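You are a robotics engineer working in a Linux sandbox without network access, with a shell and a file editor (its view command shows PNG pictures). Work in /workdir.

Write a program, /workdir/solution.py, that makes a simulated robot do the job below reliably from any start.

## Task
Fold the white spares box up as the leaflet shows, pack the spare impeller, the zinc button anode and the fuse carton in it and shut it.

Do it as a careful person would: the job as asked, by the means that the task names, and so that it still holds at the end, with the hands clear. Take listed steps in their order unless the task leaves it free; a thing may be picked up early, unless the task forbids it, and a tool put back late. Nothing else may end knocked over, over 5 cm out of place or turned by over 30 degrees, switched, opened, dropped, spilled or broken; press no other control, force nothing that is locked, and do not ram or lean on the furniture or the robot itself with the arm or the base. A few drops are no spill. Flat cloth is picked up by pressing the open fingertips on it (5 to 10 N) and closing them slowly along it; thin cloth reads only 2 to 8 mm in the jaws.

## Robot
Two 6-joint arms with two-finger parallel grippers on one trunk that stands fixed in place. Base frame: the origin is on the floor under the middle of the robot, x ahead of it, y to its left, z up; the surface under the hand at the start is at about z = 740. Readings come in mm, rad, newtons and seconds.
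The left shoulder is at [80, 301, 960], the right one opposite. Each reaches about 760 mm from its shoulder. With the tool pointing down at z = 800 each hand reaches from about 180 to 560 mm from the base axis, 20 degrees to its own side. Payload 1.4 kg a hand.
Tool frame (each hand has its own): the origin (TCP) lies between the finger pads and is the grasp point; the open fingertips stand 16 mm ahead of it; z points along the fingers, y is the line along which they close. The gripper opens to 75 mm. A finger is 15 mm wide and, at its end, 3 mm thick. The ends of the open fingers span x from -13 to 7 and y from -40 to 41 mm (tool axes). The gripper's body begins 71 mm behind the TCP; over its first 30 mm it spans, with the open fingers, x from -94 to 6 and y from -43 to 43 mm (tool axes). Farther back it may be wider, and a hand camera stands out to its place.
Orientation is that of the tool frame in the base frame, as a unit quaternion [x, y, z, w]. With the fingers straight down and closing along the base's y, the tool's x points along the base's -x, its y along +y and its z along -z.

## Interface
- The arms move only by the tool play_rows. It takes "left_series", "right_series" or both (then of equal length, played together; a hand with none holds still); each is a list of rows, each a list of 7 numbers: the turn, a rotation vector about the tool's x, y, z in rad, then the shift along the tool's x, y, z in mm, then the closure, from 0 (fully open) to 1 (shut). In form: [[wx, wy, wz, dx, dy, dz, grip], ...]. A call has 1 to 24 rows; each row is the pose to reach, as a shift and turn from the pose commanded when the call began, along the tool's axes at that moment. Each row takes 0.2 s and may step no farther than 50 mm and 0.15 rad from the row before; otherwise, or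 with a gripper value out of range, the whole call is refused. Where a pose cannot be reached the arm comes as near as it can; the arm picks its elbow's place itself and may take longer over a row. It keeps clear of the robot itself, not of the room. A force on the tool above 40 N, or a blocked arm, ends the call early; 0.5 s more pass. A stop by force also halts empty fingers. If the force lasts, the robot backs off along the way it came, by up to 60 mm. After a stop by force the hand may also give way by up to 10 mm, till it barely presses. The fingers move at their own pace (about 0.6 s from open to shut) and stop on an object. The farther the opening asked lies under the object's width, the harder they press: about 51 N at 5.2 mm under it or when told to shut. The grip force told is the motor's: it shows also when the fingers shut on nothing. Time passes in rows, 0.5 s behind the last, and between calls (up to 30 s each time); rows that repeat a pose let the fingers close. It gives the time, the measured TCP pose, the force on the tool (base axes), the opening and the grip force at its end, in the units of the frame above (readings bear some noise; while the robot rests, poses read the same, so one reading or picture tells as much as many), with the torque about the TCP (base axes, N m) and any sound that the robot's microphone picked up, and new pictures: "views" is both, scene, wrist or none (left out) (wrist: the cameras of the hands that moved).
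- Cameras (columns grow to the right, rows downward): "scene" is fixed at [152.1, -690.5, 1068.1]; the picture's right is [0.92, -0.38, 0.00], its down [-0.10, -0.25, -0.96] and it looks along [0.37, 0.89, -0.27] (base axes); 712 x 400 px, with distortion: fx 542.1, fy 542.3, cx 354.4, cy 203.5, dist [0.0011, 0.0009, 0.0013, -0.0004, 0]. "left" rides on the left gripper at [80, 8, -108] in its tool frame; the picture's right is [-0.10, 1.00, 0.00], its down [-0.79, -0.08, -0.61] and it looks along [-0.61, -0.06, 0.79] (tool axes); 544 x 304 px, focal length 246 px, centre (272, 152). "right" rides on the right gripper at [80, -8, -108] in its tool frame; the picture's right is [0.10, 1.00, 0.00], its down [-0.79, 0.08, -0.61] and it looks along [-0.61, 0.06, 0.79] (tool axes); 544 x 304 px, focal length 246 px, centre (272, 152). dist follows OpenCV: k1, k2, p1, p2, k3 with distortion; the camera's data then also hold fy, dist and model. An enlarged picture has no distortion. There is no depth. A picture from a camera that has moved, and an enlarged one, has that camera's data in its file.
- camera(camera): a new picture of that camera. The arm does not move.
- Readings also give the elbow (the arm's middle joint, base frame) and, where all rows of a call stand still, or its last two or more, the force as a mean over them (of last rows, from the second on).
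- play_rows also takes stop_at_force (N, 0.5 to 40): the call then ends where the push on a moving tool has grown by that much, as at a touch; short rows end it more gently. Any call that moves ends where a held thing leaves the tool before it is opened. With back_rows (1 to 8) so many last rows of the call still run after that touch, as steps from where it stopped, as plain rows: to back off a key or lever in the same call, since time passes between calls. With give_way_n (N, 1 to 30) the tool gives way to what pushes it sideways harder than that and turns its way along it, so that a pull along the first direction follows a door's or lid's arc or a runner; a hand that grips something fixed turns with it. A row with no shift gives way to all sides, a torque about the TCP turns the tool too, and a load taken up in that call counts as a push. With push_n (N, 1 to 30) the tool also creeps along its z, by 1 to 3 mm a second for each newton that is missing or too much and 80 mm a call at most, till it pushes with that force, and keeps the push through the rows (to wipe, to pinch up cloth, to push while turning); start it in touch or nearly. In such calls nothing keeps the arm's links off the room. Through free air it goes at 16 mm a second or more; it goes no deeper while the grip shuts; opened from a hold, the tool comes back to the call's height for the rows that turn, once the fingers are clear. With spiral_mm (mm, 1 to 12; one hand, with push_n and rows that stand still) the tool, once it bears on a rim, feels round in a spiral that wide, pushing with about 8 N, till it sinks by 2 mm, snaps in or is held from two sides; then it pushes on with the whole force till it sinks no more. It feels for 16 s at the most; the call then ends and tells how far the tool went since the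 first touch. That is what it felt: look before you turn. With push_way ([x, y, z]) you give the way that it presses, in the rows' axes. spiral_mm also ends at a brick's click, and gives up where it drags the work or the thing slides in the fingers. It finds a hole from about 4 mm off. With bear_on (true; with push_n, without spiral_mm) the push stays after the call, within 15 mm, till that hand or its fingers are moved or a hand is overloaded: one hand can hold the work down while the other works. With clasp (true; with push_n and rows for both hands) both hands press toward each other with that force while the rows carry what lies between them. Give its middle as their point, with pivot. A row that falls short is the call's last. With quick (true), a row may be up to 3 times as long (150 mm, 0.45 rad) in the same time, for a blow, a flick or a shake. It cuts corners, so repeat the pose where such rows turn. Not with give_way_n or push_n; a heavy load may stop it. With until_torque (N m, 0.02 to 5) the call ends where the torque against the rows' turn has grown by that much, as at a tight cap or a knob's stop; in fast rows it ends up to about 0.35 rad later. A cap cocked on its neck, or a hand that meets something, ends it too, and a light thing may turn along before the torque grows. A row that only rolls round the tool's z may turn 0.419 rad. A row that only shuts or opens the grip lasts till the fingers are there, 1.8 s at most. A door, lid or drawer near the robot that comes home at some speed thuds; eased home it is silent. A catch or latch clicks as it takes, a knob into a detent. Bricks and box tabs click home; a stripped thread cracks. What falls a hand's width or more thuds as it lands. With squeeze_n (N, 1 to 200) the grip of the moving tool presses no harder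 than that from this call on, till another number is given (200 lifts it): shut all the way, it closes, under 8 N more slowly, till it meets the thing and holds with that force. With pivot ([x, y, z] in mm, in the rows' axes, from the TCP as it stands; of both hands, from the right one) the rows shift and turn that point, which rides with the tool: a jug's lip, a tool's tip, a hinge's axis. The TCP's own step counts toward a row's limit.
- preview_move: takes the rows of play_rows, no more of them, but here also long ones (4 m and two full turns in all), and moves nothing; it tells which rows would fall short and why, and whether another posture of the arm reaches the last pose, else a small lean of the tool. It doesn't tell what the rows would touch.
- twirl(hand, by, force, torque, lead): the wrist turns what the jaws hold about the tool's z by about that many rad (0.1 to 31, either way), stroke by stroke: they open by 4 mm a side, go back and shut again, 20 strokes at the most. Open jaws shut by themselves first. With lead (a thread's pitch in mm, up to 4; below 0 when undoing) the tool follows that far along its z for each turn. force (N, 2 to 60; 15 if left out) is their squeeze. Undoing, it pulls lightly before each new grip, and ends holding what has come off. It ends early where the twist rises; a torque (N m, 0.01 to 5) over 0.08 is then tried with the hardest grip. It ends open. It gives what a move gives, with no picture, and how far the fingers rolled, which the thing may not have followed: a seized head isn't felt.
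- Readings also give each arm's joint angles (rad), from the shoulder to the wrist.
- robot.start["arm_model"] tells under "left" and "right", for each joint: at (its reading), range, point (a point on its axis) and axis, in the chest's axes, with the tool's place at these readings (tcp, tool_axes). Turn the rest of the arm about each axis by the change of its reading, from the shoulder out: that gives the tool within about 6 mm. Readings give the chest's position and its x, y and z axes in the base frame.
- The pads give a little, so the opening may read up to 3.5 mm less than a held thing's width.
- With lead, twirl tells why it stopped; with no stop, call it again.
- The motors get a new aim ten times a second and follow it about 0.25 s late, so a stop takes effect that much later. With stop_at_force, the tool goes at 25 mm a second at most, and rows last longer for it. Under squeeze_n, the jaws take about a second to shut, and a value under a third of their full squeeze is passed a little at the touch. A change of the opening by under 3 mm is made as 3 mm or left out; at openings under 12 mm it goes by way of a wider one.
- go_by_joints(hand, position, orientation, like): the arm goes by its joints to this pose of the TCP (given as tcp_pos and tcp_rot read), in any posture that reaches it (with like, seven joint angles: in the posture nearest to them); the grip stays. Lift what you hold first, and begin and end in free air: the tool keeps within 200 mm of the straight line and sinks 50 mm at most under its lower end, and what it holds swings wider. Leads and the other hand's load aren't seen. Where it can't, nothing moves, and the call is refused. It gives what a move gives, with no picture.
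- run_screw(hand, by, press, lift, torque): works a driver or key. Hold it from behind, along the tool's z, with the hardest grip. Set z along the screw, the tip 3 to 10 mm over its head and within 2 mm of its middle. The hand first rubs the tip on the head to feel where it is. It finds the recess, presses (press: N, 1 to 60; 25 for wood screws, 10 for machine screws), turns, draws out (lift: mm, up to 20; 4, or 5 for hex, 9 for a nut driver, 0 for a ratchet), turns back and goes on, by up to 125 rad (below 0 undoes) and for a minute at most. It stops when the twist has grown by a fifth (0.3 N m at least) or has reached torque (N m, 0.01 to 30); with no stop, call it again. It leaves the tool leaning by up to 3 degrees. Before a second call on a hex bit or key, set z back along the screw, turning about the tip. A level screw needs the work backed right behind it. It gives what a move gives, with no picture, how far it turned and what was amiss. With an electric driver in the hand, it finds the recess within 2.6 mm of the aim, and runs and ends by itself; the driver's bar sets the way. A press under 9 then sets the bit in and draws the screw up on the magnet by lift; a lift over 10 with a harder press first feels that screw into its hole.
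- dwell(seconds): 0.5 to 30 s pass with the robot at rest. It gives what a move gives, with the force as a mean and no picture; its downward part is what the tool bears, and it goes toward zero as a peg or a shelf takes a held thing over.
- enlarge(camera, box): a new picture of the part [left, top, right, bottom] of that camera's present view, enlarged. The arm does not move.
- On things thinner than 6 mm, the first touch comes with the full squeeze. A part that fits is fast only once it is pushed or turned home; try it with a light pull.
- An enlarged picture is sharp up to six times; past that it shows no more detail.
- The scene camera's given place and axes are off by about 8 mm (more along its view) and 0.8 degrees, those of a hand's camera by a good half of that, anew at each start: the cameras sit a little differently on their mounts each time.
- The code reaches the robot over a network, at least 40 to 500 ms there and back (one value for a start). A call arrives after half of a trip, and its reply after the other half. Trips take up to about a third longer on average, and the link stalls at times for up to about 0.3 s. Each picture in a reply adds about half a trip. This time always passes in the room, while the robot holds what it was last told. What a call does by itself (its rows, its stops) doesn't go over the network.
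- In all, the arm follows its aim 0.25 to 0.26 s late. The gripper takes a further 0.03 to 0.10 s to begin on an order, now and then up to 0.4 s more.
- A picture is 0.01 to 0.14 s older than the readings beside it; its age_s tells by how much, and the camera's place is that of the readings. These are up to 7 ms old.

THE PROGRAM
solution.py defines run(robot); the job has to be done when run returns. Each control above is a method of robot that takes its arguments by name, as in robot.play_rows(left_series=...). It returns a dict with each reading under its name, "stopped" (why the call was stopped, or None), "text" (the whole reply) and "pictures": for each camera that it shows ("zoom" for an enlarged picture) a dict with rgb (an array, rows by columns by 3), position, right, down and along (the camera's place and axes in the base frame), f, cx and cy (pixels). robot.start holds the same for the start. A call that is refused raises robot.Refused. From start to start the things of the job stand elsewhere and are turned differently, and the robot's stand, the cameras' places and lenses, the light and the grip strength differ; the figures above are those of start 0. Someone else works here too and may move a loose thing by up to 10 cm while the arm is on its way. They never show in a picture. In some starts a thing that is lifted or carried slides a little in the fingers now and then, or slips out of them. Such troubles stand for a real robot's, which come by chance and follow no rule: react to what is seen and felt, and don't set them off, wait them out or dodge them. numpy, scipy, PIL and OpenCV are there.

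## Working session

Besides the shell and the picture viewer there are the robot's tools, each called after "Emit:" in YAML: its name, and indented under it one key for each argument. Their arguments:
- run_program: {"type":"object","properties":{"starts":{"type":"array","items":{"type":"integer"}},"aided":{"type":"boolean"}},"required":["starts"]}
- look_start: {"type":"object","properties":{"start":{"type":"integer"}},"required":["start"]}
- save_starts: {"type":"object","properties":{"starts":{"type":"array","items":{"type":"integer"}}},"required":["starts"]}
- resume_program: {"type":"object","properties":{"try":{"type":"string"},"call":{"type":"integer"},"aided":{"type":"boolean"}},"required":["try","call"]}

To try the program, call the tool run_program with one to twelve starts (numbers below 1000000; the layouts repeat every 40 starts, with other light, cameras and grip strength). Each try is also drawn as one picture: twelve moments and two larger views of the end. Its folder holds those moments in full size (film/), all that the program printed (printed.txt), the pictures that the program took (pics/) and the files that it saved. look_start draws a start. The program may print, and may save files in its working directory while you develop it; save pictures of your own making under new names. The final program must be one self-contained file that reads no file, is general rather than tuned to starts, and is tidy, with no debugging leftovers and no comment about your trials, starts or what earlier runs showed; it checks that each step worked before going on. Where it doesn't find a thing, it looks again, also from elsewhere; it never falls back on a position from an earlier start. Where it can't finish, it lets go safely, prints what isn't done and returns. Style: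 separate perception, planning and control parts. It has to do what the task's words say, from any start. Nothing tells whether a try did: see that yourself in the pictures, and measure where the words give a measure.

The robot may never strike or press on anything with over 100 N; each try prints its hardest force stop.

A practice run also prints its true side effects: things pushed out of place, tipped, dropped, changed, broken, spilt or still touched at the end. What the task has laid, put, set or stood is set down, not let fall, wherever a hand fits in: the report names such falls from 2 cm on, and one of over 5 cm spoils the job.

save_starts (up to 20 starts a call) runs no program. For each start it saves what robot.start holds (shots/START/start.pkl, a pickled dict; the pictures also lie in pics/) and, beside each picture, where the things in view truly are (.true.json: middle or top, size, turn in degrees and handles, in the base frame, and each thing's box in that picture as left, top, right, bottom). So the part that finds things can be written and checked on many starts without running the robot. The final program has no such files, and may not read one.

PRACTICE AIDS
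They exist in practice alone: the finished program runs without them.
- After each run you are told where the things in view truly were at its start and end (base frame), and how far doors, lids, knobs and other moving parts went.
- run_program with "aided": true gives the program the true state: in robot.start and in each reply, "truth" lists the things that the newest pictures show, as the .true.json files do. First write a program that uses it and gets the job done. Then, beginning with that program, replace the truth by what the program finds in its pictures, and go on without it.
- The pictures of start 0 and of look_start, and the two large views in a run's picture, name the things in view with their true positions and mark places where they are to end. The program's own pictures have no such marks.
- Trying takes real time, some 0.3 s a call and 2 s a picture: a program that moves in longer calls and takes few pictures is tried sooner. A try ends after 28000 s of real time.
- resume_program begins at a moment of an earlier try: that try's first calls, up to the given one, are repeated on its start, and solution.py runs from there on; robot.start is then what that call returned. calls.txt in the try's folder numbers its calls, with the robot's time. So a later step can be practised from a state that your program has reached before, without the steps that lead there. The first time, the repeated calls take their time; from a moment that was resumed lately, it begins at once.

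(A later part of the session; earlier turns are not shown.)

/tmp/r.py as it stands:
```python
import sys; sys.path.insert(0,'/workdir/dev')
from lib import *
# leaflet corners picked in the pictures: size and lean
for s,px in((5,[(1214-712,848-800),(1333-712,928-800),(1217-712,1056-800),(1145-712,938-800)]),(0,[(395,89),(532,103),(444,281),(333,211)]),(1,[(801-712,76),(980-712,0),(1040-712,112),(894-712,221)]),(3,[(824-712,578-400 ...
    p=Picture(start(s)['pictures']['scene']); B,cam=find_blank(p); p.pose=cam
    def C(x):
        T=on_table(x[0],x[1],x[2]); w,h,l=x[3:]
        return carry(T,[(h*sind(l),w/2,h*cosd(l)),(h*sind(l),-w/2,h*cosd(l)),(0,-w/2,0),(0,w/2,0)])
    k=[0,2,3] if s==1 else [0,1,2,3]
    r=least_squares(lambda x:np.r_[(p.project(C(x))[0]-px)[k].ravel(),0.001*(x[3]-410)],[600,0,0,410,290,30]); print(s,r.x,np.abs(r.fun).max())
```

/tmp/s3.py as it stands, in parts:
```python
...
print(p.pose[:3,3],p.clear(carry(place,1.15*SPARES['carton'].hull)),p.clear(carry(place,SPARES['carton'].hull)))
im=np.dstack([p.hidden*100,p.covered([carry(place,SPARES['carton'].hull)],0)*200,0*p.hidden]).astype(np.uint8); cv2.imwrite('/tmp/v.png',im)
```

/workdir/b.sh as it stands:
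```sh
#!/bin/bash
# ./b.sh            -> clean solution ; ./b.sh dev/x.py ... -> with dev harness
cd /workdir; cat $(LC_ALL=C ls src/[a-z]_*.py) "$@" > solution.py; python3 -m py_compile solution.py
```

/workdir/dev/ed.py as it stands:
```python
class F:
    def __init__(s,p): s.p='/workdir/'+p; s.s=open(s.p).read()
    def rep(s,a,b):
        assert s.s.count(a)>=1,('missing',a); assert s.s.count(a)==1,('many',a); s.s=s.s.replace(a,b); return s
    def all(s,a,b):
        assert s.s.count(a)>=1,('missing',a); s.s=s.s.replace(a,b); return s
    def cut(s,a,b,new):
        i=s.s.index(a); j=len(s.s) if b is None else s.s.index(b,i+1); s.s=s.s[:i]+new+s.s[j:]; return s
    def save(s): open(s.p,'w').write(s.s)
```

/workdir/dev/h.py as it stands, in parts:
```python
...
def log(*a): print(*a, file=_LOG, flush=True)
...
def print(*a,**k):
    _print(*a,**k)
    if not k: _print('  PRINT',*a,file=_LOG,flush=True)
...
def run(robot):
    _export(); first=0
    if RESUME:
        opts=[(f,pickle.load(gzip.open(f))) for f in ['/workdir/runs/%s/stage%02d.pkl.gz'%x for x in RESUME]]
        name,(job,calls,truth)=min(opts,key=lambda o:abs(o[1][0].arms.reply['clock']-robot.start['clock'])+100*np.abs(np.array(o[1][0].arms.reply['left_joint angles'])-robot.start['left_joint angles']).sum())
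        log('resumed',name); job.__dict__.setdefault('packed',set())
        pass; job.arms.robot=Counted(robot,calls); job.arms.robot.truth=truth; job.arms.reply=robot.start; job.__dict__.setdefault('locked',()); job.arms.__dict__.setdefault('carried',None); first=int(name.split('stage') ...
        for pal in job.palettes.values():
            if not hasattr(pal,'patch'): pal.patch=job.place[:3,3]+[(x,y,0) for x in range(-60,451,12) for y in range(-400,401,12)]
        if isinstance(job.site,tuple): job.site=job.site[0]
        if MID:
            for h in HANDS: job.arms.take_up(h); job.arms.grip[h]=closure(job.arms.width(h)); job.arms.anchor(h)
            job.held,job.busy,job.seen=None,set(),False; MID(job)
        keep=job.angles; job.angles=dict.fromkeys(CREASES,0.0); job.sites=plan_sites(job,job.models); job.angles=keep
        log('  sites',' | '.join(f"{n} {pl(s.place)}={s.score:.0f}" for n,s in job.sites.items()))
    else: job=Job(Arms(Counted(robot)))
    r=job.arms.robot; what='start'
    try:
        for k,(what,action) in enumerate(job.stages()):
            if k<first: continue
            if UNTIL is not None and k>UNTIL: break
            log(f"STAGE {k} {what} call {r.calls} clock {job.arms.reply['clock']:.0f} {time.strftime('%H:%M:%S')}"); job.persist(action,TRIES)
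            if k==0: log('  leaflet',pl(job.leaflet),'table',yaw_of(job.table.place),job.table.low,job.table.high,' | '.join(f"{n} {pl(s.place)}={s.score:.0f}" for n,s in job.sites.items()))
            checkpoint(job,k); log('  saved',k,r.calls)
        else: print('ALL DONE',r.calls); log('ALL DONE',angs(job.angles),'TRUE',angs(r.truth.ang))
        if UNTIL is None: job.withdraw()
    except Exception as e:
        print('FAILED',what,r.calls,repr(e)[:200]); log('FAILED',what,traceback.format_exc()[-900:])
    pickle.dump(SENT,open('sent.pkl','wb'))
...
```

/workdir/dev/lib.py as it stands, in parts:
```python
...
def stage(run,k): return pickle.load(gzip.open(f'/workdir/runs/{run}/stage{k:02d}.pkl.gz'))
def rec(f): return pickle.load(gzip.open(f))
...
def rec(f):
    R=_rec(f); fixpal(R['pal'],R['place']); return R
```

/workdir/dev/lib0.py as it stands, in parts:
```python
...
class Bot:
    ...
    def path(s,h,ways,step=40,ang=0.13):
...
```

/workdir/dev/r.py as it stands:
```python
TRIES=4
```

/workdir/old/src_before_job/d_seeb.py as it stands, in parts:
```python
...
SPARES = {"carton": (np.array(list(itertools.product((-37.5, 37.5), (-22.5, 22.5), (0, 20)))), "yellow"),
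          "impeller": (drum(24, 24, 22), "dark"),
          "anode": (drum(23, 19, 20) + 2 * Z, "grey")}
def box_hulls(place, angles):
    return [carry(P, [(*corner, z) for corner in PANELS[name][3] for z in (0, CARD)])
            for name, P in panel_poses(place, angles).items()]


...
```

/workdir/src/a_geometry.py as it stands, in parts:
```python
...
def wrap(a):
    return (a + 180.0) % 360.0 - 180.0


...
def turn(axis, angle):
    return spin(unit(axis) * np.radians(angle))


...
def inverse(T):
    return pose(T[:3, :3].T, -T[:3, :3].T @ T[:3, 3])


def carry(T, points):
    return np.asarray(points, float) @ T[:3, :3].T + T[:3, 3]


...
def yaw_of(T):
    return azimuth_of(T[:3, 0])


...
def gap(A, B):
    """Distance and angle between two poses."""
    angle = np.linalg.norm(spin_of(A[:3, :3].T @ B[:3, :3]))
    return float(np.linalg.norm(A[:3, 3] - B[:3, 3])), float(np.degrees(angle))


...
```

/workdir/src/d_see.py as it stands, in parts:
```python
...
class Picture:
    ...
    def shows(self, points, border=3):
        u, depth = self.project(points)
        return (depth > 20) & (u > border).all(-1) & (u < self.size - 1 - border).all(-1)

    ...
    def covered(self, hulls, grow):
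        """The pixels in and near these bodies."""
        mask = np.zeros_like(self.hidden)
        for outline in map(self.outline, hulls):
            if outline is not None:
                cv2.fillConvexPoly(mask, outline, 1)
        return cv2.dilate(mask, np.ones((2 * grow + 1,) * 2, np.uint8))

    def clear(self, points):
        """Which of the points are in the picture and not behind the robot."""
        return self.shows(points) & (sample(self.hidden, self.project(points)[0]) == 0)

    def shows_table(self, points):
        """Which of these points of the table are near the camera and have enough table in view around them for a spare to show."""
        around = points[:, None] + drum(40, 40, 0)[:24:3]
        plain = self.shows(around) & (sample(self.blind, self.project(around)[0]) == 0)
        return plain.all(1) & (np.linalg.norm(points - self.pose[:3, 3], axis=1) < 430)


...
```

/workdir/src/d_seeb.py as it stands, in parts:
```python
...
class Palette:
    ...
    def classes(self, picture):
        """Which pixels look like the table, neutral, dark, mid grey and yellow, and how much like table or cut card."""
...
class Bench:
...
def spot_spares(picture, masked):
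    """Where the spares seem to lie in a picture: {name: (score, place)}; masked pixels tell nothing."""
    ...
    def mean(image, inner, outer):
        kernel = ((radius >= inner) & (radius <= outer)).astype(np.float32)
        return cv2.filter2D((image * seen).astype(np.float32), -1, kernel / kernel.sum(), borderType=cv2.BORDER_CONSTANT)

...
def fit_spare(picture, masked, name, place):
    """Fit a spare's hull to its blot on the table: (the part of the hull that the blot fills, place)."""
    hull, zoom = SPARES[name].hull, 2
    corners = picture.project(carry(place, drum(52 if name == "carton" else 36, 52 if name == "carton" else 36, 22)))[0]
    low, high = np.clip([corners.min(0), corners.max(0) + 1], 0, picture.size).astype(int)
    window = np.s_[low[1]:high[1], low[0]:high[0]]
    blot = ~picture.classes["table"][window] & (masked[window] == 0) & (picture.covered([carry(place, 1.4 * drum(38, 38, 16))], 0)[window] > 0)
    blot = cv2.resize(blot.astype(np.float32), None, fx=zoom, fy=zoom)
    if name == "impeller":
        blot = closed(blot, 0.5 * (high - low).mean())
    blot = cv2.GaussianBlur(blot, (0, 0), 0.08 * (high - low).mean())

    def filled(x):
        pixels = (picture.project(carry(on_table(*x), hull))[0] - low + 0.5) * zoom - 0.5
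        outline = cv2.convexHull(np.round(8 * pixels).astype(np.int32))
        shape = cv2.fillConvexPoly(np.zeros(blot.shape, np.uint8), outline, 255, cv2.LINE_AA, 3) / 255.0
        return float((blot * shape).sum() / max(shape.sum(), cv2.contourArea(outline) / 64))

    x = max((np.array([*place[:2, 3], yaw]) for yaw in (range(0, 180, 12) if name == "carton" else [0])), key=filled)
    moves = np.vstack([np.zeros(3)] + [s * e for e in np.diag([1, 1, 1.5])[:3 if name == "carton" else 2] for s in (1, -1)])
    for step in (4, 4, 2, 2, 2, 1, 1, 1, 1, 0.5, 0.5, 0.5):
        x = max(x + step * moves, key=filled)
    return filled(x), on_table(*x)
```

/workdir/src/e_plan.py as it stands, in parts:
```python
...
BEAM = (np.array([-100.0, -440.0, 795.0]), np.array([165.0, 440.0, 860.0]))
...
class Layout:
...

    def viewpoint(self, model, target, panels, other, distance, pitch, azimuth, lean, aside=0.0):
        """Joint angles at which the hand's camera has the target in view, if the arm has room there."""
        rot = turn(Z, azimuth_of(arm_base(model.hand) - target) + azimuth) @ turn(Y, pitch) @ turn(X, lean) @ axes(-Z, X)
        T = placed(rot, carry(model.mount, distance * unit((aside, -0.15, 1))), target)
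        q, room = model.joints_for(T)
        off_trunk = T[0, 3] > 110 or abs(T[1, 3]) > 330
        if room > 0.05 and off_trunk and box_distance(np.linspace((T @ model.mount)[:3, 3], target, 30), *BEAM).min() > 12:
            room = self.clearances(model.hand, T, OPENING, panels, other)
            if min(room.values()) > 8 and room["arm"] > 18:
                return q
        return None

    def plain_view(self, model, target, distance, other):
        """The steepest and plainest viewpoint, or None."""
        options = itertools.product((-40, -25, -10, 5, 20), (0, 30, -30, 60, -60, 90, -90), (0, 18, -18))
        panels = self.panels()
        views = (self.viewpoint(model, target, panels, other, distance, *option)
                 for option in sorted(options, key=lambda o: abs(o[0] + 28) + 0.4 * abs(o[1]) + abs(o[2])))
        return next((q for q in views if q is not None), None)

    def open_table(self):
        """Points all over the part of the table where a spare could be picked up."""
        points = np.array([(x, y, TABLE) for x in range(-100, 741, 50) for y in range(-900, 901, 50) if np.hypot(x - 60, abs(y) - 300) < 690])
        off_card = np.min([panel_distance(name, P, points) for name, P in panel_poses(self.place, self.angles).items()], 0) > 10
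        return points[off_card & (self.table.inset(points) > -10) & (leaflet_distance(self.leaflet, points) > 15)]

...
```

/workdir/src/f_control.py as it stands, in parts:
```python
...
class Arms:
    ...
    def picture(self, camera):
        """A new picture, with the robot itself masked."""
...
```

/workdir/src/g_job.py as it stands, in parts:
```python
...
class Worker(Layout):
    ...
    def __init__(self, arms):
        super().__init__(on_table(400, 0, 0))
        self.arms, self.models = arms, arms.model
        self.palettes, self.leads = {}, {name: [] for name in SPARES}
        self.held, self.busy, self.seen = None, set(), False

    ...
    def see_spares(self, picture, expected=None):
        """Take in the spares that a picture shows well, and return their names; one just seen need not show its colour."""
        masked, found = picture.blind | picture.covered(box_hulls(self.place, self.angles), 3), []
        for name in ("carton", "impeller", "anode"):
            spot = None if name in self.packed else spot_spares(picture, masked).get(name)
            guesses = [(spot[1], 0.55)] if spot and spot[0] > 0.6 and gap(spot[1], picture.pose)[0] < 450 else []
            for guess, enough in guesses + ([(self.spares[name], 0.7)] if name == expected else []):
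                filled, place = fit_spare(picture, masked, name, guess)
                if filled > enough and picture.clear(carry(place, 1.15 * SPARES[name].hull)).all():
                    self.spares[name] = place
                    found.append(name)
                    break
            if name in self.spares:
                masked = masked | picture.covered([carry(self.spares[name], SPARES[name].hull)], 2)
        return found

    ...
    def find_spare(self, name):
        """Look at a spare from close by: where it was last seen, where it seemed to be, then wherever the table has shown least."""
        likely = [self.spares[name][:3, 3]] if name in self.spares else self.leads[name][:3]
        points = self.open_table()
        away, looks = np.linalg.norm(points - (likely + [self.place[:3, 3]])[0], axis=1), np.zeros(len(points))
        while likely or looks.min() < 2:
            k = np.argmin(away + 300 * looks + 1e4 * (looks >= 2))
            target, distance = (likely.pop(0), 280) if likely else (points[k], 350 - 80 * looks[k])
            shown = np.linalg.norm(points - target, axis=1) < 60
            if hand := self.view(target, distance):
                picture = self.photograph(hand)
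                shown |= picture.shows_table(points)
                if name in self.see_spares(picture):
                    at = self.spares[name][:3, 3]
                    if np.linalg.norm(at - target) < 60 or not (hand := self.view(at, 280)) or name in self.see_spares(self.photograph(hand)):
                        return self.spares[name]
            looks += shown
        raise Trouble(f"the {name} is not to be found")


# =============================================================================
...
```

```bash
cd /workdir && cp -r src /tmp/src_098 && cat > /tmp/t3.py <<'EOF'
import sys; sys.path.insert(0,'dev')
from ed import F
F('src/d_seeb.py').rep('''    blot = cv2.resize(blot.astype(np.float32), None, fx=zoom, fy=zoom)
''','''    blot = np.where(picture.hidden[window], 0.5, blot)  # what is behind the robot counts neither for it nor against it
    blot = cv2.resize(blot.astype(np.float32), None, fx=zoom, fy=zoom)
''').save()
F('src/g_job.py').rep('''                filled, place = fit_spare(picture, masked, name, guess)
                if filled > enough and picture.clear(carry(place, 1.15 * SPARES[name].hull)).all():
''','''                filled, place = fit_spare(picture, masked, name, guess)
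                rim = carry(place, 1.15 * SPARES[name].hull)
                if filled > enough and picture.shows(rim).all() and picture.clear(rim).mean() >= (0.75 if name == expected else 1):
''').save()
EOF
python3 /tmp/t3.py; cat > /tmp/s4.py <<'EOF'
import sys; sys.path.insert(0,'/workdir/dev')
from lib import *
import glob
for f in sorted(glob.glob('/workdir/runs/09[78]_start*/spare*.pkl.gz')):
    d=rec(f); p=d['pic']; p.classes=d['pal'][p.camera].classes(p)
    masked=p.blind | p.covered(box_hulls(d['place'],d['angles']),3)
    for name in ('carton','impeller','anode'):
        if name in d['packed']: continue
        s=spot_spares(p,masked).get(name)
        if s and gap(s[1],p.pose)[0]<450:
            fl,pl=fit_spare(p,masked,name,s[1]); rim=carry(pl,1.15*SPARES[name].hull)
            e=np.linalg.norm((pl[:3,3]-d['true'][name][0])[:2]) if name in d['true'] else -1
            ey=wrap(2*(yaw_of(pl)-d['true'][name][1]))/2 if name=='carton' and name in d['true'] else 0
            print(f[13:-7],name,round(s[0],2),round(fl,2),int(p.shows(rim).all()),round(p.clear(rim).mean(),2),round(e,1),round(ey,1),int(name in d['found']))
        if name in d['spares']: masked=masked|p.covered([carry(d['spares'][name],SPARES[name].hull)],2)
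EOF
timeout 550 python3 /tmp/s4.py > /tmp/s4.txt; wc -l /tmp/s4.txt; python3 - <<'EOF'
import numpy as np
R=[l.split() for l in open('/tmp/s4.txt')]
for name in ('carton','impeller','anode'):
    A=np.array([[float(x) for x in r[2:]] for r in R if r[1]==name and float(r[6])>=0])
    for lab,m in (('clear',(A[:,0]>0.6)&(A[:,1]>0.55)&(A[:,3]==1)),('part',(A[:,0]>0.6)&(A[:,1]>0.55)&(A[:,2]==1)&(A[:,3]<1)&(A[:,3]>=0.75)),('rest',(A[:,0]<=0.6)|(A[:,1]<=0.55)|(A[:,3]<0.75)|(A[:,2]==0))):
        if m.any(): print(name,lab,m.sum(),np.percentile(A[m,4],[50,90,100]),np.percentile(np.abs(A[m,5]),[50,90,100]),'false',(A[m,4]>40).sum())
EOF
grep start309 /tmp/s4.txt | grep carton
```

```text
365 /tmp/s4.txt
carton clear 103 [3.1  4.86 5.5 ] [1.  2.  4.8] false 0
carton part 4 [3.6  5.56 6.1 ] [1.35 3.39 4.2 ] false 0
carton rest 8 [ 2.6 19.  28.8] [ 2.25 28.66 68.  ] false 0
impeller clear 91 [2.4 5.5 9.6] [0. 0. 0.] false 0
impeller part 3 [4.6  5.32 5.5 ] [0. 0. 0.] false 0
impeller rest 13 [  6.6  455.08 567.6 ] [0. 0. 0.] false 2
anode clear 116 [ 2.65  5.2  14.9 ] [0. 0. 0.] false 0
anode part 4 [3.8  5.94 6.3 ] [0. 0. 0.] false 0
anode rest 23 [  3.8   10.82 678.7 ] [0. 0. 0.] false 1
/098_start309/spare0101 carton 0.65 0.6 1 0.5 13.0 -10.0 0
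/098_start309/spare0103 carton 0.81 0.89 1 0.62 2.8 2.0 0
/098_start309/spare0113 carton 0.54 0.49 0 0.5 28.8 68.0 0
/098_start309/spare0121 carton 0.88 0.64 0 0.5 14.8 11.8 0
/098_start309/spare0147 carton 0.57 0.92 1 0.75 1.2 -2.5 0
/098_start309/spare0186 carton 0.68 0.86 1 0.38 1.9 -1.0 0
```

```bash
cd /workdir && sed -i 's/round(p.clear(rim).mean(),2)/round(1-p.hidden[p.covered([carry(pl,SPARES[name].hull)],0)>0].mean(),2)/' /tmp/s4.py && timeout 550 python3 /tmp/s4.py > /tmp/s4.txt; awk '$6<1' /tmp/s4.txt | sort -k6,6n | cut -c2-80; sed -n 44,58p src/d_see.py
```

```text
097_start240/spare0058 anode 0.51 0.64 1 0.39 3.6 0 0
098_start309/spare0101 carton 0.65 0.6 1 0.45 13.0 -10.0 0
098_start311/spare0405 anode 0.48 0.67 1 0.47 2.1 0 0
098_start309/spare0087 anode 0.48 0.69 1 0.54 2.5 0 0
097_start244/spare0419 impeller 0.55 0.69 1 0.57 3.8 0 0
097_start244/spare0423 impeller 0.87 0.7 1 0.57 4.4 0 0
098_start309/spare0101 impeller 0.48 0.77 1 0.6 566.3 0 0
097_start244/spare0421 impeller 0.88 0.71 1 0.61 4.3 0 0
098_start309/spare0153 impeller 0.76 0.73 1 0.64 2.3 0 0
098_start317/spare0054 anode 0.71 0.72 1 0.64 1.5 0 0
098_start309/spare0121 carton 0.88 0.64 0 0.67 14.8 11.8 0
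098_start291/spare0058 impeller 0.65 0.8 1 0.7 3.5 0 0
098_start310/spare0437 carton 0.85 0.78 1 0.72 0.8 -1.8 0
098_start310/spare0433 carton 0.89 0.82 1 0.74 2.9 -1.0 0
097_start245/spare0428 anode 0.5 0.83 1 0.75 0.7 0 0
098_start317/spare0473 anode 0.82 0.78 1 0.75 4.0 0 0
098_start309/spare0091 impeller 0.98 0.73 1 0.76 5.8 0 0
098_start315/spare0423 anode 1.0 0.8 1 0.76 2.4 0 0
098_start317/spare0487 anode 0.61 0.78 1 0.76 4.2 0 0
098_start309/spare0121 impeller 0.55 0.86 0 0.77 567.6 0 0
098_start309/spare0186 carton 0.68 0.86 1 0.77 1.9 -1.0 0
098_start309/spare0162 anode 0.72 0.79 1 0.79 1.2 0 0
098_start310/spare0435 carton 0.95 0.88 1 0.85 2.4 0.5 0
097_start264/spare0060 anode 0.74 0.82 1 0.86 4.2 0 0
098_start293/spare0449 anode 0.92 0.85 1 0.86 2.4 0 0
098_start309/spare0103 carton 0.81 0.89 1 0.87 2.8 2.0 0
097_start246/spare0054 anode 0.89 0.86 1 0.92 6.3 0 0
098_start309/spare0147 carton 0.57 0.92 1 0.92 1.2 -2.5 0
097_start264/spare0425 anode 0.98 0.83 1 0.95 2.5 0 0
098_start309/spare0131 anode 0.49 0.86 1 0.95 1.7 0 0
097_start240/spare0391 anode 0.99 0.86 1 0.97 5.1 0 0
098_start308/spare0055 carton 1.0 0.94 1 0.98 4.3 -1.2 0
        u = np.clip(u[depth > 15], -3000, 3000)
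        return cv2.convexHull(u.astype(np.int32)) if len(u) > 2 else None

    def covered(self, hulls, grow):
        """The pixels in and near these bodies."""
        mask = np.zeros_like(self.hidden)
        for outline in map(self.outline, hulls):
            if outline is not None:
                cv2.fillConvexPoly(mask, outline, 1)
        return cv2.dilate(mask, np.ones((2 * grow + 1,) * 2, np.uint8))

    def clear(self, points):
        """Which of the points are in the picture and not behind the robot."""
        return self.shows(points) & (sample(self.hidden, self.project(points)[0]) == 0)
```

```bash
cd /workdir && cat > /tmp/t4.py <<'EOF'
import sys; sys.path.insert(0,'dev')
from ed import F
F('src/d_see.py').rep('''    def shows_table(self, points):''','''    def share_shown(self, hull):
        """How much of a body is not behind the robot; none of it counts if it reaches out of the picture."""
        return 1 - self.hidden[self.covered([hull], 1) > 0].mean() if self.shows(hull).all() else 0.0

    def shows_table(self, points):''').save()
F('src/e_plan.py').rep("distance, pitch, azimuth, lean, aside=0.0):","distance, pitch, azimuth, lean, aside=0.0, past_beam=12.0):").rep(
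"target, 30), *BEAM).min() > 12:","target, 30), *BEAM).min() > past_beam:").rep('''        options = itertools.product((-40, -25, -10, 5, 20), (0, 30, -30, 60, -60, 90, -90), (0, 18, -18))
        panels = self.panels()
        views = (self.viewpoint(model, target, panels, other, distance, *option)
                 for option in sorted(options, key=lambda o: abs(o[0] + 28) + 0.4 * abs(o[1]) + abs(o[2])))
''','''        options = sorted(itertools.product((-40, -25, -10, 5, 20), (0, 30, -30, 60, -60, 90, -90), (0, 18, -18)),
                         key=lambda o: abs(o[0] + 28) + 0.4 * abs(o[1]) + abs(o[2]))
        panels = self.panels()
        views = (self.viewpoint(model, target, panels, other, distance, *option, past_beam=past) for past in (35, 12) for option in options)
''').save()
F('src/g_job.py').rep('''        self.palettes, self.leads = {}, {name: [] for name in SPARES}
''','''        self.palettes, self.leads, self.glimpses = {}, {name: [] for name in SPARES}, {}
''').rep('''        masked, found = picture.blind | picture.covered(box_hulls(self.place, self.angles), 3), []
        for name in ("carton", "impeller", "anode"):
            spot = None if name in self.packed else spot_spares(picture, masked).get(name)
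''','''        masked, found = picture.blind | picture.covered(box_hulls(self.place, self.angles), 3), []
        for name in ("carton", "impeller", "anode"):
            spot = None if name in self.packed else spot_spares(picture, masked).get(name)
            self.glimpses[name] = [spot[1][:3, 3]] if spot else []
''').rep('''                rim = carry(place, 1.15 * SPARES[name].hull)
                if filled > enough and picture.shows(rim).all() and picture.clear(rim).mean() >= (0.75 if name == expected else 1):
''','''                if filled > enough and picture.share_shown(carry(place, 1.15 * SPARES[name].hull)) > 0.72:
''').rep('''        points = self.open_table()
        away,''','''        points, followed_up = self.open_table(), list(likely)
        away,''').rep('''                        return self.spares[name]
            looks += shown
''','''                        return self.spares[name]
                fresh = [at for at in self.glimpses[name] if all(np.linalg.norm(at - old) > 25 for old in followed_up)]
                likely, followed_up = likely + fresh, followed_up + fresh
            looks += shown
''').save()
EOF
python3 /tmp/t4.py; ./b.sh dev/h.py dev/r.py; sed -i 's/round(1-p.hidden\[p.covered(\[carry(pl,SPARES\[name\].hull)\],0)>0\].mean(),2)/round(p.share_shown(rim),2)/' /tmp/s4.py; sed -i 's/09\[78\]_start\*/098_start3[01][0-9]/' /tmp/s4.py; python3 /tmp/s4.py | awk '$6<1' | sort -k6,6n | cut -c2-80 | tail -22; grep -n "def find_spare" -A22 src/g_job.py
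```

```text
098_start309/spare0087 anode 0.48 0.69 1 0.59 2.5 0 0
098_start309/spare0101 impeller 0.48 0.77 1 0.59 566.3 0 0
098_start317/spare0054 anode 0.71 0.72 1 0.62 1.5 0 0
098_start309/spare0153 impeller 0.76 0.73 1 0.68 2.3 0 0
098_start309/spare0186 carton 0.68 0.86 1 0.68 1.9 -1.0 0
098_start310/spare0437 carton 0.85 0.78 1 0.69 0.8 -1.8 0
098_start315/spare0423 anode 1.0 0.8 1 0.69 2.4 0 0
098_start317/spare0473 anode 0.82 0.78 1 0.72 4.0 0 0
098_start310/spare0433 carton 0.89 0.82 1 0.73 2.9 -1.0 0
098_start309/spare0091 impeller 0.98 0.73 1 0.74 5.8 0 0
098_start317/spare0487 anode 0.61 0.78 1 0.74 4.2 0 0
098_start309/spare0162 anode 0.72 0.79 1 0.76 1.2 0 0
098_start310/spare0435 carton 0.95 0.88 1 0.78 2.4 0.5 0
098_start309/spare0103 carton 0.81 0.89 1 0.81 2.8 2.0 0
098_start309/spare0147 carton 0.57 0.92 1 0.84 1.2 -2.5 0
098_start309/spare0131 anode 0.49 0.86 1 0.88 1.7 0 0
098_start308/spare0055 carton 1.0 0.94 1 0.95 4.3 -1.2 0
098_start317/spare0491 anode 0.94 0.89 1 0.96 1.4 0 0
098_start315/spare0077 impeller 1.0 0.82 1 0.97 5.5 0 0
098_start310/spare0439 carton 0.86 0.96 1 0.99 1.5 4.2 0
098_start312/spare0078 anode 0.89 0.84 1 0.99 5.8 0 1
098_start317/spare0493 anode 0.9 0.9 1 0.99 1.4 0 1
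164:    def find_spare(self, name):
165-        """Look at a spare from close by: where it was last seen, where it seemed to be, then wherever the table has shown least."""
166-        likely = [self.spares[name][:3, 3]] if name in self.spares else self.leads[name][:3]
167-        points, followed_up = self.open_table(), list(likely)
168-        away, looks = np.linalg.norm(points - (likely + [self.place[:3, 3]])[0], axis=1), np.zeros(len(points))
169-        while likely or looks.min() < 2:
170-            k = np.argmin(away + 300 * looks + 1e4 * (looks >= 2))
171-            target, distance = (likely.pop(0), 280) if likely else (points[k], 350 - 80 * looks[k])
172-            shown = np.linalg.norm(points - target, axis=1) < 60
173-            if hand := self.view(target, distance):
174-                picture = self.photograph(hand)
175-                shown |= picture.shows_table(points)
176-                if name in self.see_spares(picture):
177-                    at = self.spares[name][:3, 3]
178-                    if np.linalg.norm(at - target) < 60 or not (hand := self.view(at, 280)) or name in self.see_spares(self.photograph(hand)):
179-                        return self.spares[name]
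180-                fresh = [at for at in self.glimpses[name] if all(np.linalg.norm(at - old) > 25 for old in followed_up)]
181-                likely, followed_up = likely + fresh, followed_up + fresh
182-            looks += shown
183-        raise Trouble(f"the {name} is not to be found")
184-
185-
186-# =============================================================================
```

```bash
cd /workdir && sed -i 's/^im=np.dstack/print(p.share_shown(carry(place,1.15*SPARES["carton"].hull)))\nim=np.dstack/' /tmp/s3.py && python3 /tmp/s3.py | tail -2 && sed -i "s/job.__dict__.setdefault('packed',set())/job.__dict__.setdefault('packed',set()); job.__dict__.setdefault('glimpses',{})/" dev/h.py && printf "TRIES=4\nRESUME=[('097_start269',17)]\n" > dev/r.py && ./b.sh dev/h.py dev/r.py
```

```text
[  52.16 -493.49  950.98] [ True  True  True  True False False  True  True] [ True  True  True  True False False  True  True]
0.8528490193802948
```

Emit:
resume_program:
  try: "097_start269"
  call: 500
  aided: true

```text
start 269: the program ran to its end; ended at 2064 s after 239 calls; force stops 0; side effects: none; picture: runs/099_start269/film.png
truly, at the start (base frame, mm): white spares box middle [294.0, -216.0, 741.0], turned -55.0 degrees; spare impeller middle [310.0, 36.0, 751.0], turned -51.0 degrees; white spares box inside top [295.0, -215.0, 743.0], turned -55.0 degrees; zinc button anode middle [572.0, -13.0, 750.0], turned -95.0 degrees; white spares box left back ear middle [307.0, -56.0, 741.0], turned to 0.0 degrees (shut 90.0, open 0.0); white spares box left side middle [223.0, -115.0, 741.0], turned to 0.0 degrees (shut 90.0, open 0.0); white spares box left lid wing middle [396.0, -6.0, 741.0], turned to 0.0 degrees (shut 90.0,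 open 0.0); white spares box back wall middle [378.0, -156.0, 741.0], turned to -0.0 degrees (shut 90.0, open 0.0); white spares box right front ear middle [281.0, -375.0, 741.0], turned to -0.0 degrees (shut 90.0, open 0.0); white spares box left front ear middle [139.0, -174.0, 741.0], turned to -0.0 degrees (shut 90.0, open 0.0); white spares box front wall middle [210.0, -275.0, 741.0], turned to -0.0 degrees (shut 90.0, open 0.0); white spares box wall top middle [185.0, -293.0, 741.0], turned to -0.0 degrees (shut 90.0, open 0.0); white spares box lid middle [459.0, -100.0, 741.0], turned to 0.0 degrees (shut 90.0, open 0.0); white spares box inner wall middle [161.0, -309.0, 741.0], turned to -0.0 degrees (shut 90.0, open 0.0); white spares box right side middle [365.0, -316.0, 741.0], turned to 0.0 degrees (shut 90.0, open 0.0); white spares box lid flap middle [535.0, -46.0, 741.0], turned to 0.0 degrees (shut 90.0, open 0.0)
truly, at the end (base frame, mm): white spares box middle [426.0, -94.0, 741.0], turned -2.0 degrees; white spares box left lid wing middle [334.0, -88.0, 782.0], turned to 88.9 degrees (shut 90.0, open 0.0); white spares box left side middle [329.0, -91.0, 768.0], turned to 89.1 degrees (shut 90.0, open 0.0); white spares box lid middle [426.0, -86.0, 802.0], turned to 86.7 degrees (shut 90.0, open 0.0); white spares box lid flap middle [424.0, -158.0, 788.0], turned to 91.4 degrees (shut 90.0, open 0.0); white spares box wall top middle [424.0, -167.0, 795.0], turned to 87.6 degrees (shut 90.0, open 0.0); white spares box back wall middle [429.0, -16.0, 768.0], turned to 87.1 degrees (shut 90.0, open 0.0); white spares box inner wall middle [424.0, -163.0, 769.0], turned to 91.6 degrees (shut 90.0, open 0.0); white spares box front wall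 middle [424.0, -171.0, 768.0], turned to 89.5 degrees (shut 90.0, open 0.0); white spares box right lid wing middle [518.0, -94.0, 782.0], turned to 89.6 degrees (shut 90.0, open 0.0); white spares box right side middle [523.0, -97.0, 768.0], turned to 89.1 degrees (shut 90.0, open 0.0); box leaflet middle [636.0, -326.0, 873.0], turned -114.0 degrees
truly, parts that move: white spares box left back ear turns from 90 (shut) to 0 (open) degrees: 0 at the start, -27.9 to 146.3 on the way, 89.4 at the end; white spares box left side turns from 90 (shut) to 0 (open) degrees: 0 at the start, 0 to 146.9 on the way, 89.1 at the end; white spares box left lid wing turns from 90 (shut) to 0 (open) degrees: 0 at the start, 0 to 149.6 on the way, 88.9 at the end; white spares box back wall turns from 90 (shut) to 0 (open) degrees: -0 at the start, -1.3 to 90.5 on the way, 87.1 at the end; white spares box right front ear turns from 90 (shut) to 0 (open) degrees: -0 at the start, -26.3 to 144.8 on the way, 89.6 at the end; white spares box left front ear turns from 90 (shut) to 0 (open) degrees: -0 at the start, -29.3 to 145.3 on the way, 89.6 at the end; white spares box front wall turns from 90 (shut) to 0 (open) degrees: -0 at the start, -0.1 to 90.5 on the way, 89.5 at the end; white spares box wall top turns from 90 (shut) to 0 (open) degrees: -0 at the start, -0 to 98.1 on the way, 87.6 at the end
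A try failed, as the lid does not stay shut
A try failed, as the lid does not stay shut
A try failed, as the lid does not stay shut
A try failed, as the lid does not stay shut
FAILED shut the box 739 Trouble('all tries have failed')
```

```bash
cd /workdir && cut -c1-190 runs/099_start269/log.txt | grep -v "spares [0-9]* [lr]$" | head -50
```

```text
resumed /workdir/runs/097_start269/stage17.pkl.gz
  sites tray (372,12,6.0)=17 | lid (366,6,-6.8)=23 | wing- (474,-74,6.0)=21 | wing+ (456,-100,12.0)=24 | flap (456,-100,0.0)=24 | shut (414,-80,0.0)=24
STAGE 18 pack the carton call 500 clock 1475 19:09:34
  spares 531 r carton(56,-461,115.5) err[-0.2  0.4]
  grasp carton 531 None
  spares 533 r carton(59,-463,115.5) err[ 2.3 -1.6]
  spares 538 r carton(58,-463,115.5) err[ 1.3 -1.6]
   felt table 540 [-0.4 -3.4  1.2] [-0.4  2.1 -6. ]
  grasp carton 542 ('right', '(58,-465,91.5)', 34, '->', '(61,-602,115.0)', 45.2)
  spares 549 r carton(55,-588,118.5) err[ 1.3 -1.1]
  spares 553 r carton(56,-590,117.8) err[ 2.3 -3.6]
   felt table 555 [-0.4  1.7  1.9] [-0.2 -0.8 -7.8]
  grasp carton 557 ('right', '(53,-585,117.8)', 10, '->', '(413,-55,178.0)', 44.8)
  glance 563 mis 1.50 [3.  0.2]
  look 567 r1 (416,-87,-2.0) mis 0.92 d0.8  [1s] err(-1.8,0.4,-0.1) b:24/28
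  saved 18 567
STAGE 19 shut the box call 567 clock 1595 19:10:34
  look 573 l2 (417,-89,-2.0) mis 1.09 d0.6 b=26 lid=3 flap=75 [7s] err(-0.3,-1.9,-0.1) b:26/28 lid:3/1 flap:75/73
  script stop_in_front 573-579 w0.0
  script crease_lid 579-591 w0.0
  script straddle_lid 591-597 w75.2
  script leave_stop 597-598 w0.0
  script tuck_flap 598-608 w0.0
  script onto_lid 608-609 w0.0
  look 632 l1 (417,-96,-1.8) mis 0.83 d0.9 lid=87 [2s] err(-0.4,-1.2,-0.1) lid:87/87
  PRINT A try failed, as the lid does not stay shut
  look 635 l1 (417,-96,-2.0) mis 0.95 d0.8  [2s] err(-0.6,-1.9,-0.2) 
  look 641 l3 (419,-94,-1.7) mis 0.86 d0.5 b=88 lid=88 flap=93 [7s] err(1.0,0.6,0.0) b:88/87 lid:88/87 flap:93/91
  look 667 l1 (419,-94,-1.7) mis 0.81 d0.9 lid=88 [2s] err(1.1,0.4,0.2) lid:88/87
  PRINT A try failed, as the lid does not stay shut
  look 670 l1 (417,-95,-1.9) mis 0.96 d0.8  [2s] err(-0.9,-0.9,-0.1) 
  look 674 l2 (418,-95,-1.8) mis 0.95 d0.8 b=87 lid=88 flap=93 [4s] err(0.7,-0.6,-0.0) b:87/87 lid:88/87 flap:93/91
  look 700 l1 (419,-93,-1.7) mis 0.86 d0.9 lid=87 [2s] err(1.3,0.1,0.1) lid:87/87
  PRINT A try failed, as the lid does not stay shut
  look 703 l1 (417,-95,-2.0) mis 0.90 d0.8  [2s] err(-0.4,-1.9,-0.2) 
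  look 708 l2 (418,-94,-1.8) mis 0.72 d0.6 b=87 lid=88 flap=91 [4s] err(0.5,-0.1,-0.0) b:87/87 lid:88/87 flap:91/91
   TEXT 713 right OOR: row 7 (row 7: meets the other arm; short by 5.0 mm and 0.0 rad)
   TEXT 714 right OOR: row 1 (row 1: meets the other arm; short by 6.0 mm and 0.0 rad)
   TEXT 715 right OOR: row 1 (row 1: meets the other arm; short by 8.0 mm and 0.0 rad)
  look 739 l1 (417,-94,-1.9) mis 0.83 d0.9 lid=87 [2s] err(-0.8,-1.3,-0.1) lid:87/87
  PRINT A try failed, as the lid does not stay shut
  PRINT FAILED shut the box 739 Trouble('all tries have failed')
FAILED shut the box Traceback (most recent call last):
  File "solution.py", line 2982, in run
    log(f"STAGE {k} {what} call {r.calls} clock {job.arms.reply['clock']:.0f} {time.strftime('%H:%M:%S')}"); job.persist(action,TRIES)
                                                                                                             ~~~~~~~~~~~^^^^^^^^^^^^^^
  File "solution.py", line 2541, in persist
    raise Trouble("all tries have failed")
sol.Trouble: all tries have failed
```

View /workdir/runs/099_start269/film.png

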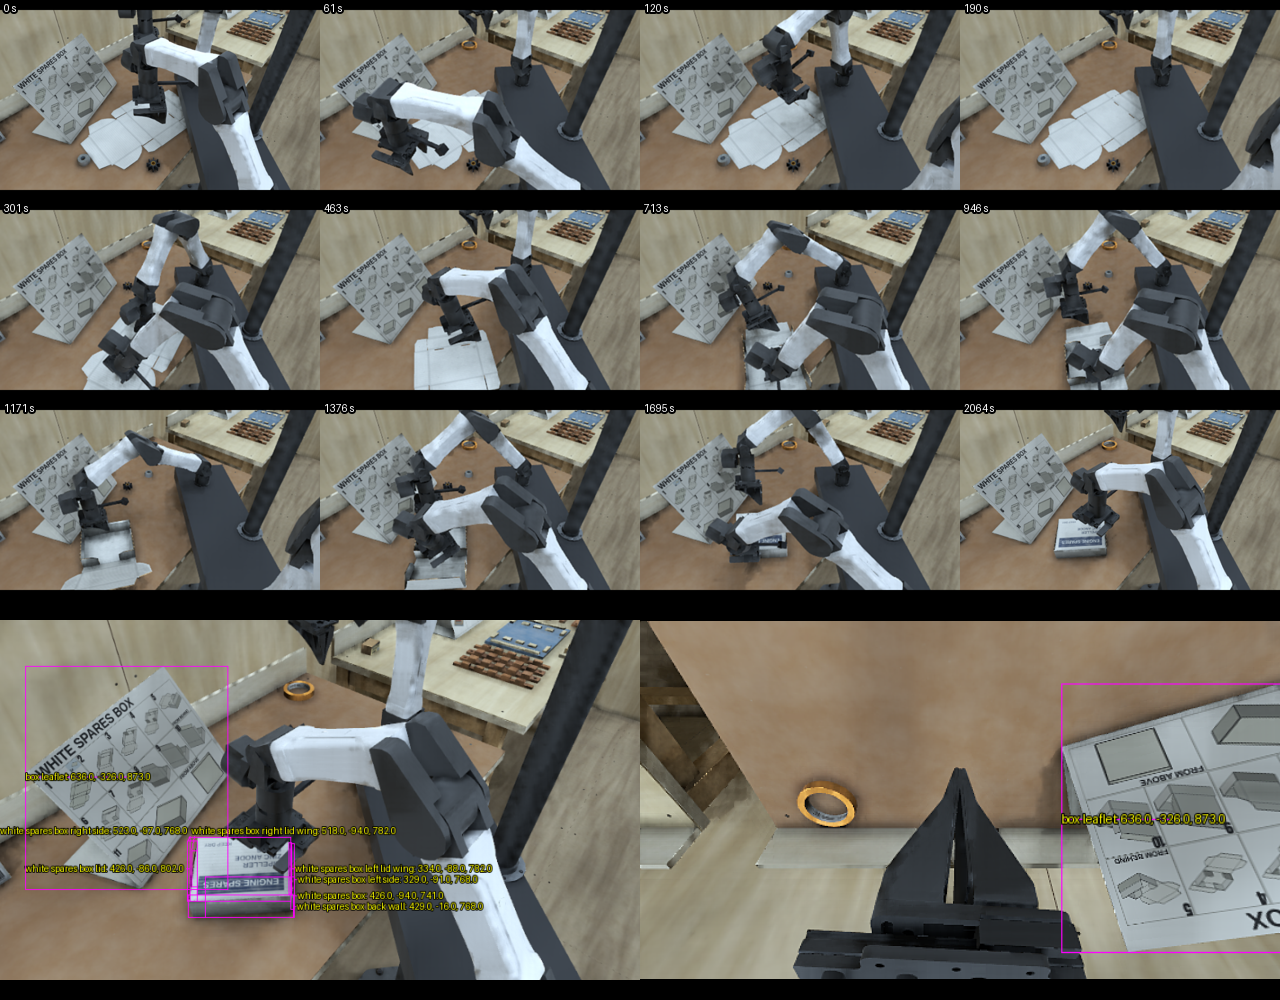

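```bash
cd /workdir && grep -n "SPARES = " -B8 -A8 src/c_box.py | cut -c1-170; cat > /tmp/s5.py <<'EOF'
import sys; sys.path.insert(0,'/workdir/dev')
from lib import *
for d in sorted(glob.glob('/workdir/runs/09[0278]_start*')):
    run=os.path.basename(d); k=18 if os.path.exists(d+'/stage18.pkl.gz') else 17
    if not os.path.exists(d+f'/stage{k}.pkl.gz'): continue
    j,calls,t=stage(run,k); B=t.B; far=np.sign(B[0,0]); s=run
    for n in SPARES:
        if n in t.items:
            p=carry(inverse(B),np.array(t.items[n][0],float)); s+=f" {n[:3]} {far*p[0]-SPARES[n].slot[0]:5.1f} {-p[1]-SPARES[n].slot[1]:5.1f}"
    print(s)
EOF
python3 /tmp/s5.py; grep -A14 "STAGE 16" runs/097_start269/log.txt | cut -c1-170
```

```text
155-
156-
157-def drum(foot, top, height):
158-    return np.array([(r * cosd(a), r * sind(a), z) for r, z in ((foot, 0), (top, height)) for a in range(0, 360, 15)])
159-
160-
161-# hull: standing on the origin; width: what the jaws read on it; slot: its place (u, v) in the box.
162-Spare = collections.namedtuple("Spare", "hull colour radius width squeeze slot")
163:SPARES = {"impeller": Spare(drum(24, 24, 22), "dark", 26, 49, 20, (-38, 27)),
164-          "anode": Spare(drum(23, 19, 20) + 2 * Z, "grey", 24, 47, 40, (38, 27)),
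165-          "carton": Spare(box_surface((-37.5, -22.5, 0), (37.5, 22.5, 20), 80), "yellow", 44, 45, 14, (0, -31))}
090_start161 imp  -2.3   3.1 ano  -6.0   2.2 car  -1.6   1.5
090_start163 imp  -5.0  -7.7 ano  -2.9  -2.9 car  -1.6   0.1
090_start172 imp  -4.9   8.0 ano  -4.0   3.5 car  -6.4  -2.2
090_start178 imp  -0.4   7.0 ano  -2.6  -3.5 car  -2.8  -4.7
090_start180 imp  -1.1  -1.4 ano  -2.6  -1.4 car  -5.2  -2.4
090_start183 imp  -1.3  -0.1 ano  -2.5   1.8 car  -3.3  -1.9
090_start194 imp  -3.9   7.9 ano   0.1   3.7 car   2.8  -0.6
090_start198 imp  -4.5   6.7 ano  -2.1  -3.1 car   1.6  -2.3
092_start207 imp  -5.3   0.2 ano  -3.0   6.6 car   0.2  -1.5
092_start208 imp  -3.1  -3.8 ano  -4.6  -3.9 car  -3.0   3.2
092_start209 imp  -2.6  -5.4 ano  -6.9  -3.9 car  -6.7  -0.8
092_start214 imp  -6.2  -0.3 ano  -5.0   5.6 car  -2.5   2.4
092_start215 imp  -1.4  -7.4 ano  -1.4  -3.0 car  -0.7   1.9
092_start216 imp  -4.2  -9.2 ano   0.5  -7.9 car  -2.6   1.7
092_start217 imp  -3.0  -1.5 ano  -2.7 -27.9 car  -0.8  -1.8
092_start221 imp   1.0  -2.2 ano  -0.0  -4.7 car   2.7   2.5
092_start222 imp  -1.0  -5.5 ano  -1.9  -0.3 car  -3.6   3.0
092_start233 imp  -7.3   5.6 ano  -3.7  -3.0 car  -7.7   1.2
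092_start239 imp  -0.0   1.3 ano  -0.6   1.7 car  -1.0  -1.8
097_start240 imp  -4.8   7.6 ano  -0.5   0.7 car  -2.7  -5.3
097_start241 imp  -4.3   6.1 ano  -7.5  -0.4 car   1.2  -3.4
097_start242 imp  -5.5   2.8 ano  -2.5   6.9 car  -3.0   0.8
097_start244 imp  -0.6   5.0 ano  -2.2   4.2 car  -7.3  -2.7
097_start245 imp  -4.1   5.1 ano  -3.4  -2.3 car  -5.0  -2.4
097_start246 imp  -4.6   0.2 ano  -6.0   2.1 car  -0.5   1.3
097_start250 imp  -2.4   2.4 ano  -1.9   5.1 car   0.7  -0.2
097_start259 imp  -2.7   8.6 ano  -1.3  -0.5 car  -2.5  -1.3
097_start263 imp  -0.9   0.7 ano  -6.1   3.2 car  -5.9  -1.8
097_start264 imp  -3.7   7.9 ano  -3.1  -0.0 car   1.2   1.5
097_start266 imp  -2.1   6.0 ano  -4.1   1.5 car   0.3  -5.1
097_start269 imp  -2.6  13.2 ano  -4.9   1.7 car -348.0 416.8
098_start291 imp  -2.5   4.9 ano  -1.5   0.4 car   2.8  -0.2
098_start293 imp  -6.0   7.0 ano  -4.0   2.6 car   2.6  -3.2
098_start305 imp  -7.7   9.9 ano  -4.1   1.8 car  -1.5  -1.9
098_start307 imp  -0.5  -0.7 ano  -3.6   3.7 car   3.0   1.7
098_start308 imp  -5.3   6.7 ano  -6.2   4.0 car  -1.4   0.5
098_start310 imp   0.1   5.7 ano   0.4   3.9 car  -8.3  -2.2
098_start311 imp  -4.5   5.4 ano  -0.7   7.1 car  -3.9  -2.5
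098_start312 imp  -7.4   7.6 ano  -3.4   3.5 car  -1.7  -1.8
098_start315 imp  -4.9   5.2 ano  -1.7   1.9 car   2.6  -3.6
098_start316 imp  -5.1 -10.2 ano  -1.3  -6.6 car   3.1  -0.4
098_start317 imp  -1.7   3.0 ano   1.8   2.9 car   1.6  -0.2
STAGE 16 pack the impeller call 451 clock 1351 18:23:21
  look 455 l1 (416,-90,-2.2) mis 1.03 d0.8  [4s] err(-1.4,-3.0,-0.3) b:24/28 lid:16/1
  spares 458 r impeller(396,-438,0.0) err[-0.1 -0.9]
  spares 464 r impeller(402,-440,0.0) err[ 5.4 -2.9]
   felt table 466 [-1.1 -0.2 -0.2] [ 0.8  0.2 -5.4]
  grasp impeller 468 ('right', '(397,-438,157.7)', 20, '->', '(377,-121,-88.9)', 48.4)
  glance 474 mis 1.45 [5.8 0. ]
  look 480 r2 (417,-88,-2.2) mis 1.16 d0.5  [6s] err(-0.1,-0.2,-0.3) b:19/28 lid:10/1
  saved 16 480
STAGE 17 pack the anode call 480 clock 1429 18:24:22
  spares 482 r anode(280,-539,0.0) err[ 0.8 -1.8]
  spares 487 r anode(282,-539,0.0) err[ 1.8 -1.8]
   felt table 489 [-0.3 -1.7  1.2] [ 0.2  0.5 -5.8]
  grasp anode 491 ('right', '(279,-536,132.7)', 0, '->', '(454,-119,-92.2)', 47.2)
  glance 496 mis 1.39 [3.  0.3]
```

```bash
cd /workdir && cat > /tmp/s6.py <<'EOF'
import sys; sys.path.insert(0,'/workdir/dev')
from lib import *
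import re
out={n:[] for n in SPARES}
for d in sorted(glob.glob('/workdir/runs/09[0278]_start*')):
    run=os.path.basename(d); k=18 if os.path.exists(d+'/stage18.pkl.gz') else 17
    if not os.path.exists(d+f'/stage{k}.pkl.gz'): continue
    j,calls,t=stage(run,k); B=t.B; far=np.sign(B[0,0]); L=open(d+'/log.txt').read().split('\n')
    for n in j.packed:
        idx=[i for i,l in enumerate(L) if l.startswith(f'  grasp {n}') and 'None' not in l]
        if not idx or n not in t.items: continue
        i=idx[-1]; m=re.findall(r"\(([-\d.]+),([-\d.]+),([-\d.]+)\)', (\d+), '->', '\(([-\d.]+),([-\d.]+),([-\d.]+)\)",L[i])[0]; m=[float(x) for x in m]
        pe=[re.findall(n+r"\([^)]*\) err\[ *([-\d.]+) +([-\d.]+) *\]",l) for l in L[:i]]; pe=np.array([float(x) for x in [p for p in pe if p][-1][0]])
        felt=[l for l in L[:i] if 'felt table' in l]
        p=carry(inverse(B),np.array(t.items[n][0],float)); e=(far*p[0]-SPARES[n].slot[0])*j.u+(-p[1]-SPARES[n].slot[1])*j.v
        xt=turn(Z,m[2])[:2,0]; yt=turn(Z,m[2])[:2,1]; xp=turn(Z,m[6])[:,0]; yp=turn(Z,m[6])[:,1]
        out[n].append((int(run[-3:]),m[3],e@xp,e@yp,pe@xt,pe@yt,xp@j.v,e@j.u,e@j.v))
for n in ('impeller','anode'):
    A=np.array(out[n]); A=A[np.abs(A[:,2])<20]; print(n,'mean',A[:,2:6].mean(0),'sd',A[:,2:6].std(0))
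    for pitch in sorted(set(A[:,1])): m=A[:,1]==pitch; print('  pitch',pitch,m.sum(),'along',A[m,2].round(0),'seen',A[m,4].round(0))
    X_=np.c_[np.ones(len(A)),A[:,1],A[:,4]]; c=np.linalg.lstsq(X_,A[:,2],rcond=None)[0]; print('  fit',c,(A[:,2]-X_@c).std())
A=np.array(out['carton']); print('carton',A[:,2:].mean(0),A[:,2:].std(0))
EOF
python3 /tmp/s6.py
```

```text
impeller mean [ 5.03  3.17 -3.36 -0.79] sd [3.35 2.36 2.4  1.43]
  pitch 0.0 20 along [ 8.  8.  7.  0. -1.  6.  1.  8.  3.  5.  5.  0.  3.  5. 10. -1.  7.  5.  8.  5.] seen [-1. -2. -2. -1. -0. -2. -1. -3. -5. -2. -1. -3. -3. -3. -2. -2. -1. -5. -2. -2.]
  pitch 10.0 7 along [ 7. -1. -0.  1.  8.  6.  3.] seen [-6. -3. -4. -2. -4. -2. -3.]
  pitch 20.0 10 along [ 8.  4.  6.  7.  9.  2.  5.  8. 13. 10.] seen [-7. -7. -5. -6. -9. -5. -5. -7. -6. -8.]
  pitch 30.0 5 along [3. 2. 6. 9. 6.] seen [-3. -7. -1.  1.  2.]
  fit [ 3.68  0.05 -0.27] 3.222498903574755
anode mean [ 2.49  2.47 -1.64 -0.49] sd [2.78 2.57 1.64 1.41]
  pitch 0.0 26 along [ 2.  4. -4. -1.  2.  4.  7.  6.  2. -1.  7. -2.  2.  5. -1.  3.  1.  2.  0.  2.  4.  4.  4.  7.  4.  2.] seen [-3. -3. -2. -2. -2. -4. -0. -3. -1. -3. -5. -2. -1. -1. -2. -4. -2. -3. -1. -2. -1. -3. -3. -4. -1. -1.]
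  pitch 10.0 1 along [-3.] seen [-1.]
  pitch 20.0 3 along [1. 4. 3.] seen [ 1. -0.  0.]
  pitch 30.0 3 along [ 0. -3.  3.] seen [-1. -0.  2.]
  pitch 41.0 8 along [3. 4. 4. 3. 8. 5. 1. 7.] seen [ 1. -2. -3.  1. -0. -2.  0. -5.]
  fit [ 0.85  0.05 -0.63] 2.575379568210173
carton [ 1.62  1.32 -2.39  1.16  0.   -1.62 -0.85] [3.17 1.94 1.41 2.28 0.01 3.18 2.18]
```

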